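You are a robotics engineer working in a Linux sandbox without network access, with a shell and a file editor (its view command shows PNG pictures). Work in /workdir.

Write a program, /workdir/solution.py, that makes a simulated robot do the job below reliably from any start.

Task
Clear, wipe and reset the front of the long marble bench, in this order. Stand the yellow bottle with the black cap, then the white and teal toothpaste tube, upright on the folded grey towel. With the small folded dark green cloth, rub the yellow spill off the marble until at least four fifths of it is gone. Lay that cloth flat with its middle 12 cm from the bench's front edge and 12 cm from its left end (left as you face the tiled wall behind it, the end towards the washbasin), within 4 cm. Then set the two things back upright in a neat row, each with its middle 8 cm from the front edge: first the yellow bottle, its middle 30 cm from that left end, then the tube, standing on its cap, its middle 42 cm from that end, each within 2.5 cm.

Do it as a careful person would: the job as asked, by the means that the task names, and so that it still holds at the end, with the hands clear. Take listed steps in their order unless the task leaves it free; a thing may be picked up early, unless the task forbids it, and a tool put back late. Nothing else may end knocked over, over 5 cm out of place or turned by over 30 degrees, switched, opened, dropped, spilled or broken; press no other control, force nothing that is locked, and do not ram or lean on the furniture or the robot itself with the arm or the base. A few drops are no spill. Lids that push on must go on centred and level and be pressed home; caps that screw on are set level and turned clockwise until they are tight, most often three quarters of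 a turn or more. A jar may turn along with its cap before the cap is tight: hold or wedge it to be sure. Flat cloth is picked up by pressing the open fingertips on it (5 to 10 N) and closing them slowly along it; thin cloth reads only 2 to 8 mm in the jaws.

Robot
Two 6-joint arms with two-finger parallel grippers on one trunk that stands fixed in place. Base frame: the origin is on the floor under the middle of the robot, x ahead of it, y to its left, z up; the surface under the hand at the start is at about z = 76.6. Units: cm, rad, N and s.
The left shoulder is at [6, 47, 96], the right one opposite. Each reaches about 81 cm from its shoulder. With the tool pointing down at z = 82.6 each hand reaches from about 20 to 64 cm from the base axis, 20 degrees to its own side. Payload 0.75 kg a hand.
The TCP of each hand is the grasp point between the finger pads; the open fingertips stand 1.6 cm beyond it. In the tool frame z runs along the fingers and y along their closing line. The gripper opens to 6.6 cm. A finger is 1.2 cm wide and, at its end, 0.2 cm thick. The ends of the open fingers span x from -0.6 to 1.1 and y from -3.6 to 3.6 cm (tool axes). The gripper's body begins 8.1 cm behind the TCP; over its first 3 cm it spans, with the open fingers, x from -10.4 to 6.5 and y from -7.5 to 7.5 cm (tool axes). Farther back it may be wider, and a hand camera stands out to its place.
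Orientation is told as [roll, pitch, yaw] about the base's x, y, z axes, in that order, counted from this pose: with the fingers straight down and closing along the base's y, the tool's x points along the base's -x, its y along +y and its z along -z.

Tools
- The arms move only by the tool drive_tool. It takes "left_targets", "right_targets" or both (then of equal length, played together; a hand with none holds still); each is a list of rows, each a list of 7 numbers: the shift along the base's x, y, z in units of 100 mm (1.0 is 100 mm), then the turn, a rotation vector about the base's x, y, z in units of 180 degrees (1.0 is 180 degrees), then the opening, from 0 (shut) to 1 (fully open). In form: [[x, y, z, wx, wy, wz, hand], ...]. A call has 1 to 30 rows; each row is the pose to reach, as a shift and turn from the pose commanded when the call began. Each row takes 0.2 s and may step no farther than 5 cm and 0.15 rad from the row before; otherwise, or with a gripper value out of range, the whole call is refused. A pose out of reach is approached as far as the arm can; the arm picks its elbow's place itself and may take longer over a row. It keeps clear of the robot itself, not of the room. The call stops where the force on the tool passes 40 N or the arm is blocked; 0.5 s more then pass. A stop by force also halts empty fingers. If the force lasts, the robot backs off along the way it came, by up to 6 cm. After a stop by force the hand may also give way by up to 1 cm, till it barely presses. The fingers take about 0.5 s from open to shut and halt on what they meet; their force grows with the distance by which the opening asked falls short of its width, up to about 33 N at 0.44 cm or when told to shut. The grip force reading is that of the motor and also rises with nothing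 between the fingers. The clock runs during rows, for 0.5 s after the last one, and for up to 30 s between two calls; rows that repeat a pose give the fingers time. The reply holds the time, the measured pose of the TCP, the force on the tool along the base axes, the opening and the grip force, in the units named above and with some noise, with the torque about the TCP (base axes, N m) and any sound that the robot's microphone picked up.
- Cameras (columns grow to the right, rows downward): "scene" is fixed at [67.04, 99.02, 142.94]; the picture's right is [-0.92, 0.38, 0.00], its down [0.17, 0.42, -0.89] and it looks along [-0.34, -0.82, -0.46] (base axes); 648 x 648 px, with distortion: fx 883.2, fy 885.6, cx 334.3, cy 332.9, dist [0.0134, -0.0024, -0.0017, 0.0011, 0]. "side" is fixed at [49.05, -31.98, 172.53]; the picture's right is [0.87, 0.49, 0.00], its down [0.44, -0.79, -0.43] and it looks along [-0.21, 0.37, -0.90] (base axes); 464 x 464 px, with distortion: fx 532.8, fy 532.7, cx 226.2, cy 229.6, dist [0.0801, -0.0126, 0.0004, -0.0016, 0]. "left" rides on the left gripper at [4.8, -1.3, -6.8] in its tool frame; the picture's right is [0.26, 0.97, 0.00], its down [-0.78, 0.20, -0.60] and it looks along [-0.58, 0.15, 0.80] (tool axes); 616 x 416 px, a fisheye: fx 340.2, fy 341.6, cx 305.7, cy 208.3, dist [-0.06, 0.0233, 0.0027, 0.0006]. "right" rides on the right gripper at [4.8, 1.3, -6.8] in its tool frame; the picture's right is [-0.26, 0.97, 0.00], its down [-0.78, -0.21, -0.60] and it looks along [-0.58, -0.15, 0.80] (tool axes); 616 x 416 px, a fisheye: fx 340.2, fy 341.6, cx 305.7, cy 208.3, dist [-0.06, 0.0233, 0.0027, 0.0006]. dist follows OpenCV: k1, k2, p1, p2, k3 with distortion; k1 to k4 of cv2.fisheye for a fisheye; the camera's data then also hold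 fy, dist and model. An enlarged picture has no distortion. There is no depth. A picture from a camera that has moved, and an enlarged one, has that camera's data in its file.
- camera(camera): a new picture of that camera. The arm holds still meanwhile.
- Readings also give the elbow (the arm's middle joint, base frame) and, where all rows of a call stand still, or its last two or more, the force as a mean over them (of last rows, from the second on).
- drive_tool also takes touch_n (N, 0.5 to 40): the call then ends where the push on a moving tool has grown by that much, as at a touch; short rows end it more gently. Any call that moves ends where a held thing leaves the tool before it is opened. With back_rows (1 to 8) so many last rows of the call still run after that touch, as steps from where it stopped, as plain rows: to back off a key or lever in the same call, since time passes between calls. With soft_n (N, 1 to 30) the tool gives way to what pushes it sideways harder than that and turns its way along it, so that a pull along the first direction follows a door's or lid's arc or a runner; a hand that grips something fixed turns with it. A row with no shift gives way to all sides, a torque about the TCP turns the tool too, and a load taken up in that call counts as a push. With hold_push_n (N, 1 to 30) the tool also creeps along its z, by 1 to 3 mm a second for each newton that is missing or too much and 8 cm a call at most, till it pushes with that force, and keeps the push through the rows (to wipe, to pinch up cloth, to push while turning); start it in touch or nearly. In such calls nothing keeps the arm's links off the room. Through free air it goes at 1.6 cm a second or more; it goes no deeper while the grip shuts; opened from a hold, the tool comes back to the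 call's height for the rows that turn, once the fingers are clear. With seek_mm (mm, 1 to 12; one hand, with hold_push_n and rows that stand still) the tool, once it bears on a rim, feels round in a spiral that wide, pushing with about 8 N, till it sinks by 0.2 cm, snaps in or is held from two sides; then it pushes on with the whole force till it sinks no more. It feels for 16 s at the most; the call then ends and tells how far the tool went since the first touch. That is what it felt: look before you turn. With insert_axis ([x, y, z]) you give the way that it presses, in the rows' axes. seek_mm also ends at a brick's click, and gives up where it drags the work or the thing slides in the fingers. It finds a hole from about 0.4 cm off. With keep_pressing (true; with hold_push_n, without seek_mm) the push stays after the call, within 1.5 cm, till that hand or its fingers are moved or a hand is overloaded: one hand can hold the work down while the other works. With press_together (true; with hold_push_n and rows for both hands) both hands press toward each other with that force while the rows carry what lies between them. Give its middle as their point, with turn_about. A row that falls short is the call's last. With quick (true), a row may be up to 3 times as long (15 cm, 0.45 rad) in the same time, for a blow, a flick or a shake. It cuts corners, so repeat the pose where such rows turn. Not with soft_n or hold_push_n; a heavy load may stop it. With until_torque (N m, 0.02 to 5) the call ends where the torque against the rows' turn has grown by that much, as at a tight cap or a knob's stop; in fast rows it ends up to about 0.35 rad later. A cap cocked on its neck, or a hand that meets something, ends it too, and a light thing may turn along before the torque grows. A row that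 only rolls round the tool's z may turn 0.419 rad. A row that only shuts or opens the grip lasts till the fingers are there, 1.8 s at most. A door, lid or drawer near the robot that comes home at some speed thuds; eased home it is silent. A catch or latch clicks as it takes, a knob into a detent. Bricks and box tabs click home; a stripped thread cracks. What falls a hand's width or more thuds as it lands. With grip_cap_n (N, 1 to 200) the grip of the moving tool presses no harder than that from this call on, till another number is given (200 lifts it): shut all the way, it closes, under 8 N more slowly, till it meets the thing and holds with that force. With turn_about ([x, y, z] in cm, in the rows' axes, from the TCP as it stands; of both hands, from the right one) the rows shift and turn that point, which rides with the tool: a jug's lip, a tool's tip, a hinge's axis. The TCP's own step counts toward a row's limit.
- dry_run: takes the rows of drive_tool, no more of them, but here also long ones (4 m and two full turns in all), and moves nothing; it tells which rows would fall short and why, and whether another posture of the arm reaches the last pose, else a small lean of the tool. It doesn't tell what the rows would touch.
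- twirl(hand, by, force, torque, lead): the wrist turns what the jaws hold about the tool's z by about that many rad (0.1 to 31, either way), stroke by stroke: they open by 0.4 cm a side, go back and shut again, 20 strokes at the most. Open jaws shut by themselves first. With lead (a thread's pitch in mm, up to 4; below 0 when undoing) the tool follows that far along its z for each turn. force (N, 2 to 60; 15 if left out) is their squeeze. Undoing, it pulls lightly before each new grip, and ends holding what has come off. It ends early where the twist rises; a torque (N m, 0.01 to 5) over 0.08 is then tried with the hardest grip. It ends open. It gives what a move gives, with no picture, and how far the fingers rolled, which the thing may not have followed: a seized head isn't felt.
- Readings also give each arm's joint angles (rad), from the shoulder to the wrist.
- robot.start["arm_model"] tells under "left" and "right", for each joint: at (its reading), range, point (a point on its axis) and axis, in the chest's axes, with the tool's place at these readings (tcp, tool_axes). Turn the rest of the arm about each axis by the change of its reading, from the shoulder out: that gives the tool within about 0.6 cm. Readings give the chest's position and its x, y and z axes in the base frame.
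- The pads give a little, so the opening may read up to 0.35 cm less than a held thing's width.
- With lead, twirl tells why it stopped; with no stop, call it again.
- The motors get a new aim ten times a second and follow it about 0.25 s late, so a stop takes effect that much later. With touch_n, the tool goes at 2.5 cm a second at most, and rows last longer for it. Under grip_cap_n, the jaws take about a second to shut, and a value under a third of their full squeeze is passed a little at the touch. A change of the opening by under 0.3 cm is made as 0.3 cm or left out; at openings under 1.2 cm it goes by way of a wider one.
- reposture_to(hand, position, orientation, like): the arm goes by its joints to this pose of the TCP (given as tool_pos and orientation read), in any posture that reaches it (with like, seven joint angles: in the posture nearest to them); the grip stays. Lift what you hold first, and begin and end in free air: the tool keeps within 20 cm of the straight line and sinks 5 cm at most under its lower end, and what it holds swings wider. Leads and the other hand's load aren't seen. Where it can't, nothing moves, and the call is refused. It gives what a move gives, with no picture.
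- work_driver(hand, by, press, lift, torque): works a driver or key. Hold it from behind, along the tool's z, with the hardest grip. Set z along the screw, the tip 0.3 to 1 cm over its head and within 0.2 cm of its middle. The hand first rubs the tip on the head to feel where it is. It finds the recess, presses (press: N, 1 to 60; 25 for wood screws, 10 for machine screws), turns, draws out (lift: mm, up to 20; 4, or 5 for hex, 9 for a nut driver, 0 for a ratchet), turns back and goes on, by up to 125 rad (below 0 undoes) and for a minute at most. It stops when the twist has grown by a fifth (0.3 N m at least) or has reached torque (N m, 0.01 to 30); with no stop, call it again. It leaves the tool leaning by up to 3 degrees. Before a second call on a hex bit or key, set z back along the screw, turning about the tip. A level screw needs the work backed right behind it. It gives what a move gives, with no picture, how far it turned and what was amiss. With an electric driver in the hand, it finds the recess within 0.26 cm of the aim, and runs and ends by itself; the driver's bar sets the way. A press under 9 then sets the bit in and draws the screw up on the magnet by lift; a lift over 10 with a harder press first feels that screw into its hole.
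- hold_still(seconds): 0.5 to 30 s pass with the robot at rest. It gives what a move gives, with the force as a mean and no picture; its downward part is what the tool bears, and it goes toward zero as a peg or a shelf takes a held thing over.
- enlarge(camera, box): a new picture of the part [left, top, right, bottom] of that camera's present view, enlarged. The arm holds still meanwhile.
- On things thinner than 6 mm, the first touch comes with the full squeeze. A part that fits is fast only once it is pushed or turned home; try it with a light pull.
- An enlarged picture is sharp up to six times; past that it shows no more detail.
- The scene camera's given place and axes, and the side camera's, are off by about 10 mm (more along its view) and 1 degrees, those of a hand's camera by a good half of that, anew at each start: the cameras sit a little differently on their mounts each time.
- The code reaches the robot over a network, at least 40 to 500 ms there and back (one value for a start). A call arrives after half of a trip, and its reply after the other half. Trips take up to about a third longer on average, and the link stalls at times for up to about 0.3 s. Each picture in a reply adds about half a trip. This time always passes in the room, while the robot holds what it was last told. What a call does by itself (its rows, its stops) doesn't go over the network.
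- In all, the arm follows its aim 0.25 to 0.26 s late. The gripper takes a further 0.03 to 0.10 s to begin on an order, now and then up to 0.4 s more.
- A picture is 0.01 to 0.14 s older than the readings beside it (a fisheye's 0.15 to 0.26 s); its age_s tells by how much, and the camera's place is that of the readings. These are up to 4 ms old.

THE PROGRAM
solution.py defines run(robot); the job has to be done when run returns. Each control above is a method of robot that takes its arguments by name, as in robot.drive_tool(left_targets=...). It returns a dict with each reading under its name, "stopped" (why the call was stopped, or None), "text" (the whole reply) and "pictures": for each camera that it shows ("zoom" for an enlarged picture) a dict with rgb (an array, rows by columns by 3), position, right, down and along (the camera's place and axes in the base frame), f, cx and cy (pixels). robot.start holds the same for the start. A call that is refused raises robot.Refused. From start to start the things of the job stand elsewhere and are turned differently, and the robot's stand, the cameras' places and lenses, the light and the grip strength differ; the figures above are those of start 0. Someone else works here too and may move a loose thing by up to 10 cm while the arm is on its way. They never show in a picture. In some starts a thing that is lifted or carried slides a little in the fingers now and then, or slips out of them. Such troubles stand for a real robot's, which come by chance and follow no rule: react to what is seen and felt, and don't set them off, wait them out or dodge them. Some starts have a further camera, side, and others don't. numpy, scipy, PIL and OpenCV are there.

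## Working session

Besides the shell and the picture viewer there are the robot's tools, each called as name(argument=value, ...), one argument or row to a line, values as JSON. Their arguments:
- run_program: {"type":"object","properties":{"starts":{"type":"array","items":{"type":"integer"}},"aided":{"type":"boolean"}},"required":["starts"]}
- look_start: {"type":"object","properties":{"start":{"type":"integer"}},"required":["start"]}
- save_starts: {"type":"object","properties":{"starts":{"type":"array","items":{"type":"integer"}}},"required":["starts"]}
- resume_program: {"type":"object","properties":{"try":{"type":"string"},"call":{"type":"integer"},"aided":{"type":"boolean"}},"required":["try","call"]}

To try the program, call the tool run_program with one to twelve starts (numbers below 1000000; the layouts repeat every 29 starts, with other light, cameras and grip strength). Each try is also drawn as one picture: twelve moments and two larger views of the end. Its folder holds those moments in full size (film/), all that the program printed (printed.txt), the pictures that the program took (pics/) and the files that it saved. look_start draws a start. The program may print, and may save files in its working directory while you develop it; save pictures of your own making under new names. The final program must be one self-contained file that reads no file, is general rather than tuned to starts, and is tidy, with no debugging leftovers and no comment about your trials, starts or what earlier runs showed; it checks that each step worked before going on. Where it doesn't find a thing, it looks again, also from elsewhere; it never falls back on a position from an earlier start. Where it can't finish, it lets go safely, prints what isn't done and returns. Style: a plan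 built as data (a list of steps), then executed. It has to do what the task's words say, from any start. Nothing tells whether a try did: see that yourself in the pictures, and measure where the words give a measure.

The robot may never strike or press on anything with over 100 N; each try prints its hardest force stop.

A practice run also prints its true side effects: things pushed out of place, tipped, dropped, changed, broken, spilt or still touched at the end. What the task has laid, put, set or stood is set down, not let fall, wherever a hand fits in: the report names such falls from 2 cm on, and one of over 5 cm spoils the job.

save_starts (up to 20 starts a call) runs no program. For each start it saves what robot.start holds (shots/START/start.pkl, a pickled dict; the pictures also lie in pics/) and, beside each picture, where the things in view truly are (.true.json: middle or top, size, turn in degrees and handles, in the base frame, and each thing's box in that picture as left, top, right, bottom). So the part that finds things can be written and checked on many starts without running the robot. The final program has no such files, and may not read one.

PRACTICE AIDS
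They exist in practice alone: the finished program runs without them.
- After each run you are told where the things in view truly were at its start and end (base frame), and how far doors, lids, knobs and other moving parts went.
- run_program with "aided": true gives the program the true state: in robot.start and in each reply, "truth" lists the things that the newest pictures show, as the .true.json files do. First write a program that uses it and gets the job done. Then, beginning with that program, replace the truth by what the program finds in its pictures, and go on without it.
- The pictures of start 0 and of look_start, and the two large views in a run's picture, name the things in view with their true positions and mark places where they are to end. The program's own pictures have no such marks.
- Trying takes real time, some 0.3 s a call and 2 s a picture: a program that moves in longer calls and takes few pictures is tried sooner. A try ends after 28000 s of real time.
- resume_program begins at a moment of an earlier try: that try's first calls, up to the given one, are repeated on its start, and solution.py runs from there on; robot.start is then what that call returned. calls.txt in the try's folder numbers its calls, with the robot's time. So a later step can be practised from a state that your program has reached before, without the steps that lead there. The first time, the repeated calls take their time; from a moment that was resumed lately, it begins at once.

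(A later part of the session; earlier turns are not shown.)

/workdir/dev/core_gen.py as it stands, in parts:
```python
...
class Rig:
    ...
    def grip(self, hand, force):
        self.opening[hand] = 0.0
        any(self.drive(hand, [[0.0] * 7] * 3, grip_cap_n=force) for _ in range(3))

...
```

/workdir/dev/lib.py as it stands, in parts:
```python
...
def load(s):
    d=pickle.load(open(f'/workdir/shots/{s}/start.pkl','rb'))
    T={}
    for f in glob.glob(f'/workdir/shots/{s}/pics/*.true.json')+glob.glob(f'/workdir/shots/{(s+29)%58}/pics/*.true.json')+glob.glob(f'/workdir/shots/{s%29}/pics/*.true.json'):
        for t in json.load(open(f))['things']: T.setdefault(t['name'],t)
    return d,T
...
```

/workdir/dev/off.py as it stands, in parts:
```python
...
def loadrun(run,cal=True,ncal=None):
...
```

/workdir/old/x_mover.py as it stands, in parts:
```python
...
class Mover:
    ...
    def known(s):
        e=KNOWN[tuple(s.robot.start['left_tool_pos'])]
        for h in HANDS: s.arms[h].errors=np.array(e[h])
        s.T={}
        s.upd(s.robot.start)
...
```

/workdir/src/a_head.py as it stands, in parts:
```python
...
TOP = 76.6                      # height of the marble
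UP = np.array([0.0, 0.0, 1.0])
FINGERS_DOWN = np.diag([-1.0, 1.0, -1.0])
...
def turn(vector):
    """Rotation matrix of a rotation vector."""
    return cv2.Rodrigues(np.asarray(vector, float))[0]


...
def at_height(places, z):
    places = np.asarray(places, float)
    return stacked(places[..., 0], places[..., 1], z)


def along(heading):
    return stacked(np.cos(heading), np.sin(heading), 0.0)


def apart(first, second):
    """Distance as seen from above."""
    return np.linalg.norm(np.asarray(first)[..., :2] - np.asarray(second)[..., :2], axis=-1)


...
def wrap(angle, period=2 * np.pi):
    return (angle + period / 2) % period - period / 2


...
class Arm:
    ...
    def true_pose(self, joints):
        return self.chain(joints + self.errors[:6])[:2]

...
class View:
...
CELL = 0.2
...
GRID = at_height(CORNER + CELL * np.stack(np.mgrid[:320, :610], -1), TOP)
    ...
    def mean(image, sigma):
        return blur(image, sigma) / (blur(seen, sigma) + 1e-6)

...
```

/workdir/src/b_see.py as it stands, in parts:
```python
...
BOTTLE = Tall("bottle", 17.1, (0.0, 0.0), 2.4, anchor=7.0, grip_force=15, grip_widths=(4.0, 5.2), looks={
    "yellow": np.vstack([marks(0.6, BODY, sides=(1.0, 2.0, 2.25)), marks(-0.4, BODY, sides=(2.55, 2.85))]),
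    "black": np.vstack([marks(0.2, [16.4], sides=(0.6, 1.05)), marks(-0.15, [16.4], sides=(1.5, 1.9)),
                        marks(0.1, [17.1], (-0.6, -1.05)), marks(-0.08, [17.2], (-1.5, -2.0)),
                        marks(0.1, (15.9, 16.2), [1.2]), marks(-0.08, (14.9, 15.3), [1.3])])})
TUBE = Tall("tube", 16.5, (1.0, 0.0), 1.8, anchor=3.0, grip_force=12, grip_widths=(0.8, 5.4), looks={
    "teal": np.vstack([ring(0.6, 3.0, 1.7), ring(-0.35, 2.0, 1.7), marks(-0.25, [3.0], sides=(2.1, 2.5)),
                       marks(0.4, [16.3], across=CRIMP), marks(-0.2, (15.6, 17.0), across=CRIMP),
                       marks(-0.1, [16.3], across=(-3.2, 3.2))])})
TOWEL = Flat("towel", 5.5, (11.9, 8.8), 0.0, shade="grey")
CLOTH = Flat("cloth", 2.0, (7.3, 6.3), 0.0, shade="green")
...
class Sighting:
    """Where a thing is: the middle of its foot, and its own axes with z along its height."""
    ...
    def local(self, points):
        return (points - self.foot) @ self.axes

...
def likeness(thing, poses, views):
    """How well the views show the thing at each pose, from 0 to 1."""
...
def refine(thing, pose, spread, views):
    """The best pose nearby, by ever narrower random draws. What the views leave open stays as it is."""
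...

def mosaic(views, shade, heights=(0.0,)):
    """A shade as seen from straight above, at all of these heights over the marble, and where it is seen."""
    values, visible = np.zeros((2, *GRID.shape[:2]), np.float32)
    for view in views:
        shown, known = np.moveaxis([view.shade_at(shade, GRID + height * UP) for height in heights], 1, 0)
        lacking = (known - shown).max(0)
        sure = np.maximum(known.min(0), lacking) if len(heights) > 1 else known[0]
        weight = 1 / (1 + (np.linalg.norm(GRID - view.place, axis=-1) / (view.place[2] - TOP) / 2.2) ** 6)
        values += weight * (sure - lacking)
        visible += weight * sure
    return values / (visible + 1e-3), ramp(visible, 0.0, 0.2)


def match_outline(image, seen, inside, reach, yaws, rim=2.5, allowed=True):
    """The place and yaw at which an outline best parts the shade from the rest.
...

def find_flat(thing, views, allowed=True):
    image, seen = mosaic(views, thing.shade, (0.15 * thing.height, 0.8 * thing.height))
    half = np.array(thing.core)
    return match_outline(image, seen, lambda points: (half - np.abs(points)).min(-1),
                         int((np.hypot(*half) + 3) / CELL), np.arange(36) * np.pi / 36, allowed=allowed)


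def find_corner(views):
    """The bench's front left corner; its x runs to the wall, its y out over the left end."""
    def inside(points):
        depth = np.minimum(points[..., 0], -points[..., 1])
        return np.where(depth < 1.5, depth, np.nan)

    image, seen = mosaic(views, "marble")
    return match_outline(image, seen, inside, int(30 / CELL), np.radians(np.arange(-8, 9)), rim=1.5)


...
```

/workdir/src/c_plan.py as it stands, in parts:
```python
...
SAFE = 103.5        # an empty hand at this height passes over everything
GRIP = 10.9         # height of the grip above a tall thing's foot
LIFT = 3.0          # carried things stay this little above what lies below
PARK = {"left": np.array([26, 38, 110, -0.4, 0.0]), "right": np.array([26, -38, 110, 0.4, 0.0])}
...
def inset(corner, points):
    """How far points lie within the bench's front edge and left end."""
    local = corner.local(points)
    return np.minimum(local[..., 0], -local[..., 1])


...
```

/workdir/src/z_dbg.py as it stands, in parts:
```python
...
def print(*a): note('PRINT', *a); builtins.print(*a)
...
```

```bash
cd /workdir && python - <<'E'
s=open('src/b_see.py').read()
new='''def find_near(thing, known, views):
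    """The pose of a standing thing: where it was, or up to a hand's width from there."""
    shifts = np.mgrid[-11:11:0.7, -11:11:0.7].reshape(2, -1).T
    poses = known.pose(thing) + np.pad(shifts, ((0, 0), (0, 4)))
    same, moved = (refine(thing, pose, [0.5, 0.5, 0, 0, 0, 0 if thing.is_round else 0.3], views)
                   for pose in (known.pose(thing), poses[likeness(thing, poses, views).argmax()]))
    return moved if moved.score > same.score + 0.05 else same


def find_held(thing, grip, yaw, views):
    """The pose of a thing in the fingers, in which it may have slid or swung."""
    pitches, hangs = np.mgrid[-0.9:0.91:0.06, GRIP - 1:GRIP + 5:0.4].reshape(2, -1)
    turned = Rotation.from_rotvec(np.outer(pitches, along(grip[3] + np.pi / 2))) * Rotation.from_rotvec(yaw * UP)
    poses = np.c_[grip[:3] + (thing.anchor - hangs)[:, None] * turned.apply(UP), turned.as_euler("yxz")]
    best = poses[(likeness(thing, poses, views) - 0.1 * np.abs(pitches)).argmax()]
    return refine(thing, best, [0.3, 0.3, 0.4, 0.04, 0.04, 0 if thing.is_round else 0.2], views)


def mosaic('''
s=s.replace("def mosaic(",new,1)
old=s[s.index("def find_flat"):s.index("def find_corner")]
s=s.replace(old,'''def flat_mosaic(thing, views):
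    return mosaic(views, thing.shade, (0.1 * thing.height, 0.7 * thing.height))


def find_flat(thing, views, corner):
    """A flat thing's best place on the front part of the bench."""
    image, seen = flat_mosaic(thing, views)
    half, within = np.array(thing.core), inset(corner, GRID)
    return match_outline(image, seen * (within > 0.3), lambda points: (half - np.abs(points)).min(-1),
                         int((np.hypot(*half) + 3) / CELL), np.arange(36) * np.pi / 36,
                         allowed=(within > 2) & (corner.local(GRID)[..., 0] < 48 - 1.8 * half[0]))


def is_covered(place, thing, views):
    """False if the views show bare marble round a place that a flat thing is thought to cover."""
    image, seen = flat_mosaic(thing, views)
    return ((1 - image) * seen)[apart(GRID, place) < 3.0].mean() < 0.3


''')
open('src/b_see.py','w').write(s)
s=open('src/c_plan.py').read()
s=s.replace("GRIP = 10.9         # height of the grip above a tall thing's foot\n","")
open('src/c_plan.py','w').write(s)
s=open('src/a_head.py').read()
s=s.replace("UP = np.array","GRIP = 10.9                     # height of the grip above a tall thing's foot\nUP = np.array",1)
open('src/a_head.py','w').write(s)
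E
cat > dev/t19.py <<'E'
import sys,re; sys.path.insert(0,'dev')
from off import *
NAMES = {'bottle': 'hand wash bottle', 'tube': 'toothpaste tube','towel':'folded hand towel','cloth':'folded cleaning cloth'}
def corner_of(run):
    l=[l for l in open(run+'/out.txt') if '] corner' in l][0]; return Sighting(np.array(l.split('corner')[1].split('[')[1].split(']')[0].split(),float),np.eye(3))
if __name__=='__main__':
  for run in sys.argv[1:]:
    log,arms,views=loadrun(run); corner=corner_of(run); T={}
    for v in views[:22]: T.update(v.truth)
    out=[]
    for th in (TOWEL,CLOTH):
        w=find_flat(th,views[:22],corner); t=T[NAMES[th.name]]; out.append(f"{th.name} {(w.foot-t['centre'])[:2].round(1)} {np.degrees(wrap(w.yaw-np.radians(t['yaw']),np.pi)):.0f} s{w.score:.2f}")
    print(run,*out); vs=views[22:]; H=[];C=[];W=[];L=[]
    for k,(a,b) in enumerate(zip(vs,vs[1:])):
        T.update(a.truth)
        if b.i!=a.i+1:
            place=a.arm.true_pose(a.joints)[0]
            if a.width>6 and place[2]<92:
                w=find_flat(CLOTH,[a],corner); L.append(f"{(w.foot-T[NAMES['cloth']]['centre'])[:2].round(1)}s{w.score:.2f}")
            continue
        T.update(b.truth)
        if a.width<5.5:
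            thing=BOTTLE if a.width>4.2 else TUBE; t=T[NAMES[thing.name]]
            place,axes=a.arm.true_pose(a.joints); heading=np.arctan2(-axes[0,1],axes[1,1])
            w=find_held(thing,np.r_[place,heading,0],heading,[a,b]); H.append(f"{thing.name[0]}{w.foot[2]-t['foot_top_z'][0]:.1f},{np.degrees(np.arcsin(w.axes[:,2]@along(heading))):.0f},{w.score:.2f}")
            if place[2]>93:
                image,seen=flat_mosaic(TOWEL,[b]); m=apart(GRID,place)<3; W.append(f"{((1-image)*seen)[m].mean():.2f}/{seen[m].mean():.2f}")
        else:
            for th in (BOTTLE,TUBE):
                t=T[NAMES[th.name]]; known=Sighting(at_height(t['centre'],t['foot_top_z'][0]),turn(np.radians(t['yaw'])*UP))
                w=find_near(th,known,[a,b]); C.append(f"{th.name[0]}{apart(w.foot,known.foot):.1f},{w.score:.2f}")
    print('  held',*H); print('  spot',*W); print('  near',*C); print('  cloth',*L)
E
python dev/t19.py runs/011_start1 runs/011_start2 runs/012_start{0,3,5,6,7}
```

```text
runs/011_start1 towel [0.5 0.3] -2 s0.68 cloth [0.4 0. ] 0 s0.78
  held b-0.1,-4,0.52 b-0.2,2,0.57 t0.2,0,0.47 b0.0,1,0.57 t0.1,1,0.57
  spot 0.30/1.00 0.00/1.00
  near b0.5,0.67 t0.4,0.65 b0.5,0.70 t0.3,0.57 b0.4,0.72 t0.2,0.74 b0.3,0.71 t0.3,0.72 b0.6,0.58 t0.4,0.59 b0.4,0.66 t0.4,0.58 b0.4,0.63 t0.3,0.71 b0.3,0.71 t0.8,0.67 b0.3,0.67 t0.4,0.58 b0.3,0.66 t0.3,0.49
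  cloth
runs/011_start2 towel [ 0.2 -0.2] -2 s0.69 cloth [ 0.5 -0.3] 0 s0.82
  held b0.2,-1,0.57 b-0.1,-1,0.58 t0.3,-0,0.51 b0.1,-4,0.62 t0.3,2,0.61
  spot 0.04/1.00 0.00/1.00
  near b0.4,0.61 t0.4,0.43 b0.4,0.67 t0.4,0.52 b0.4,0.68 t0.6,0.37 b0.1,0.65 t0.2,0.56 b3.2,0.32 t0.4,0.58 b0.3,0.65 t0.2,0.41 b0.3,0.72 t0.3,0.42 b0.5,0.72 t0.4,0.49 b0.7,0.64 t0.2,0.45 b0.4,0.69 t0.6,0.48
  cloth
runs/012_start0 towel [0.5 0.9] -1 s0.73 cloth [0.8 0.4] 0 s0.81
  held b-0.6,1,0.57 b-0.3,0,0.57 t-0.1,0,0.50 b-0.1,1,0.54 t-0.1,-0,0.60
  spot 0.06/1.00 0.00/1.00
  near b0.5,0.62 t0.8,0.54 b0.7,0.65 t0.7,0.56 b0.7,0.72 t0.8,0.66 b1.0,0.69 t0.7,0.52 b0.8,0.59 t0.6,0.49 b1.2,0.58 t0.9,0.53 b0.8,0.52 t0.8,0.68 b0.6,0.65 t1.0,0.63 b0.7,0.62 t0.8,0.60 b0.6,0.64 t0.7,0.49
  cloth [0.  1.2]s0.86 [-0.1  0.5]s0.89
runs/012_start3 towel [-1.5  0.6] -3 s0.65 cloth [-0.6  0.4] -1 s0.83
  held b0.0,-4,0.61 b-0.2,0,0.54 t-0.0,2,0.59 b0.2,-2,0.58 t-0.2,-1,0.68
  spot 0.26/0.88 0.00/1.00
  near b0.4,0.61 t0.6,0.68 b0.7,0.66 t0.7,0.62 b0.7,0.62 t4.0,0.17 b0.6,0.63 t0.6,0.58 b0.3,0.69 t0.6,0.46 b0.7,0.76 t0.6,0.49 b0.6,0.68 t0.6,0.57 b0.6,0.68 t0.4,0.47 b0.6,0.68 t0.6,0.53 b0.6,0.68 t0.6,0.55
  cloth [-1.6  0.8]s0.86 [-1.2  0.3]s0.89
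runs/012_start5 towel [-0.4  0.2] -1 s0.68 cloth [0.2 0.2] 0 s0.80
  held b-0.0,-2,0.66 b0.1,0,0.61 t0.2,0,0.46 b-0.1,-1,0.65 t-0.0,0,0.67
  spot 0.02/0.88 0.00/1.00
  near b0.2,0.69 t0.2,0.63 b0.2,0.71 t0.4,0.58 b0.3,0.73 t0.3,0.67 b0.3,0.70 t0.2,0.71 b0.4,0.56 t0.1,0.63 b0.2,0.66 t0.2,0.41 b0.3,0.72 t0.3,0.45 b0.3,0.73 t0.2,0.48 b0.3,0.59 t0.3,0.54 b0.4,0.65 t0.3,0.42 b0.2,0.70 t0.1,0.54
  cloth [-0.6  1.2]s0.87 [-0.5  0.4]s0.88
runs/012_start6 towel [-0.4  0.3] -6 s0.70 cloth [ 0.  -0.2] 0 s0.81
  held b0.1,2,0.44 t0.1,-3,0.52 b0.6,-3,0.62 t0.3,0,0.54
  spot 0.00/1.00 0.00/1.00 0.90/1.00
  near b0.1,0.64 t0.2,0.45 b0.5,0.63 t0.3,0.60 b0.5,0.45 t0.2,0.52 b0.4,0.63 t0.2,0.38 b0.3,0.70 t0.3,0.67 b0.1,0.70 t0.3,0.49 b0.5,0.64 t0.2,0.42 b0.1,0.65 t0.5,0.39
  cloth [-1.   1.2]s0.83 [-0.2  0.2]s0.90
runs/012_start7 towel [-0.6 -0.4] -3 s0.68 cloth [-0.4 -0.2] 0 s0.79
  held b0.0,-1,0.44 b0.1,-2,0.62 t-0.5,-0,0.37 b0.2,-3,0.63 t-0.0,0,0.57
  spot 0.00/0.76 0.00/1.00
  near b0.3,0.61 t0.3,0.61 b0.3,0.55 t0.3,0.56 b0.2,0.58 t0.6,0.54 b0.4,0.55 t0.7,0.44 b0.5,0.64 t0.4,0.59 b0.6,0.60 t0.5,0.52 b0.7,0.62 t0.6,0.35 b0.6,0.68 t0.3,0.33 b0.3,0.69 t0.7,0.42 b0.4,0.59 t0.5,0.46 b0.3,0.68 t0.3,0.56
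  cloth [-0.8  0.6]s0.86 [-0.7  0.3]s0.89
```

```bash
cd /workdir && cat > dev/t20.py <<'E'
import sys; sys.path.insert(0,'dev')
from off import *
from t19 import corner_of
for run,idx in (('runs/012_start5',range(225,231)),('runs/012_start7',range(77,84))):
    log=pickle.load(open(run+'/log.pkl','rb'))
    for i in idx:
        n,k,o=log[i]
        if 'right_width' in o: print(i,n,o['t'],o['right_tool_pos'],o['right_width'],o['right_grasp_force'],o['right_wrist_force'],[ (t['name'][:8],t['centre'],t['tilt']) for t in o.get('truth',[]) if t['name'] in ('toothpaste tube','hand wash bottle')][:2], len(k.get('right_targets',[])))
    print(log[idx[2] if '5' in run else idx[3]][2]['text'][:900])
for run in ['runs/011_start2','runs/012_start3','runs/012_start7']:
    log,arms,views=loadrun(run); corner=corner_of(run)
    w=find_flat(TOWEL,views[:22],corner)
    image, seen = flat_mosaic(TOWEL, views[:22]); half, within = np.array(TOWEL.core), inset(corner, GRID)
    x=match_outline(image, seen * (within > 0.3), lambda points: (half - np.abs(points)).min(-1), int((np.hypot(*half) + 3) / CELL), np.arange(36) * np.pi / 36, allowed=(within > 2)&(apart(GRID,w.foot)>15))
    print(w.score,x.score,corner.local(x.foot))
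E
python dev/t20.py
```

```text
225 drive_tool 500.4 [40.38, -18.48, 92.25] 2.18 11.7 [-7.9, -4.2, 0.0] [('hand was', [31.1, 11.9, 85.0], 0), ('toothpas', [40.7, -18.6, 90.4], 0)] 3
227 drive_tool 504.0 [40.46, -18.69, 94.52] 1.58 11.7 [-5.7, -2.8, 0.2] [('hand was', [31.1, 11.9, 85.0], 0), ('toothpas', [40.6, -18.9, 90.5], 1)] 6
228 drive_tool 505.7 [40.47, -18.69, 94.53] 6.6 0.0 [-5.1, -2.8, -2.6] [('hand was', [31.1, 11.9, 85.0], 0), ('toothpas', [40.5, -19.0, 90.4], 0)] 1
229 drive_tool 508.1 [41.57, -21.14, 99.52] 6.6 0.1 [-2.6, -0.3, -9.6] [('hand was', [31.1, 11.9, 85.0], 0), ('toothpas', [40.5, -19.0, 90.4], 0)] 7
230 drive_tool 510.4 [43.67, -24.28, 109.04] 6.6 0.1 [-11.9, -3.9, -10.8] [('hand was', [31.1, 11.9, 85.0], 0), ('toothpas', [40.5, -19.0, 90.4], 0)] 6
t: 504.0
left_tool_pos: [29.15, 26.49, 105.42]
left_orientation: [0.016, -0.194, -1.423]
left_wrist_force: [-2.5, 2.3, -5.0]
left_wrist_torque: [-0.29, -0.23, 0.0]
left_width: 6.57
left_grasp_force: 0.0
left_joint angles: [0.646, -0.265, 0.0, 1.885, 0.126, 1.372, -0.792]
left_elbow: [4.29, 48.29, 126.5]
right_tool_pos: [40.46, -18.69, 94.52]
right_orientation: [0.075, -0.382, 1.93]
right_wrist_force: [-5.7, -2.8, 0.2]
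right_wrist_torque: [0.15, -0.31, -0.11]
right_width: 1.58
right_grasp_force: 11.7
right_joint angles: [0.517, 0.344, 0.0, 1.539, 0.403, 1.299, -1.546]
right_elbow: [19.7, -39.19, 122.2]
right joints allow a turn about the tool's z of: [4.538, -1.396]
chest position: [-0.0, -0.01, 95.98]
chest axes: [[1.0, 0.0, 0.0], [0.0, 1.0, 0.0], [0.0, 0.0, 1.0]]
stopped in row 6 (right hand): the held thing left the tool; the commanded pose is now the measured one
77 drive_tool 128.9 [34.25, 14.58, 88.09] 4.61 15.2 [-5.5, -12.9, 1.5] [('hand was', [34.3, 14.1, 85.0], 0), ('toothpas', [43.0, -1.0, 84.8], 0)] 3
79 drive_tool 131.1 [33.88, 14.17, 88.53] 4.61 14.9 [-1.2, -2.5, -10.6] [('hand was', [33.9, 13.6, 85.5], 2), ('toothpas', [43.0, -1.0, 84.8], 0)] 5
80 drive_tool 133.3 [34.4, 14.96, 91.41] 4.06 14.7 [0.8, -0.7, 0.6] [('hand was', [34.5, 14.7, 85.0], 1), ('toothpas', [43.0, -1.0, 84.8], 0)] 3
81 drive_tool 134.7 [34.3, 14.97, 91.39] 6.55 0.0 [0.6, 3.9, 1.9] [('hand was', [34.6, 14.7, 85.0], 0), ('toothpas', [43.0, -1.0, 84.8], 0)] 1
82 drive_tool 136.8 [32.5, 11.11, 95.48] 6.55 0.1 [8.6, 19.4, -2.2] [('hand was', [34.6, 14.7, 85.0], 0), ('toothpas', [43.0, -1.0, 84.8], 0)] 7
83 drive_tool 139.0 [29.95, 5.47, 104.68] 6.55 0.0 [7.1, 17.4, 1.3] [('hand was', [34.6, 14.7, 85.0], 0), ('toothpas', [43.0, -1.0, 84.8], 0)] 7
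t: 133.3
left_tool_pos: [25.86, 41.12, 106.34]
left_orientation: [0.026, -0.288, -1.466]
left_wrist_force: [-2.0, -0.6, -2.7]
left_wrist_torque: [-0.05, -0.21, -0.01]
left_width: 6.61
left_grasp_force: 0.1
left_joint angles: [0.016, -0.572, 0.0, 2.108, 0.283, 1.543, -1.447]
left_elbow: [-5.19, 47.21, 124.41]
right_tool_pos: [34.4, 14.96, 91.41]
right_orientation: [0.044, -0.742, 1.098]
right_wrist_force: [0.8, -0.7, 0.6]
right_wrist_torque: [0.36, -0.03, -0.03]
right_width: 4.06
right_grasp_force: 14.7
right_joint angles: [1.136, 0.787, 0.0, 1.014, 0.031, 0.6, 0.0]
right_elbow: [16.71, -23.88, 113.01]
right joints allow a turn about the tool's z of: [2.967, -2.967]
chest position: [-0.0, 0.02, 96.0]
chest axes: [[1.0, 0.0, 0.0], [0.0, 1.0, 0.0], [0.0, 0.0, 1.0]]
stopped in row 3 (right hand): the held thing left the tool; the commanded pose is now the measured one
0.68554705 0.33643594 [ 54.2 -24.4   0. ]
0.64872277 0.31691545 [ 54.4 -24.6   0. ]
0.67545897 0.31762934 [ 49.8 -28.2   0. ]
```

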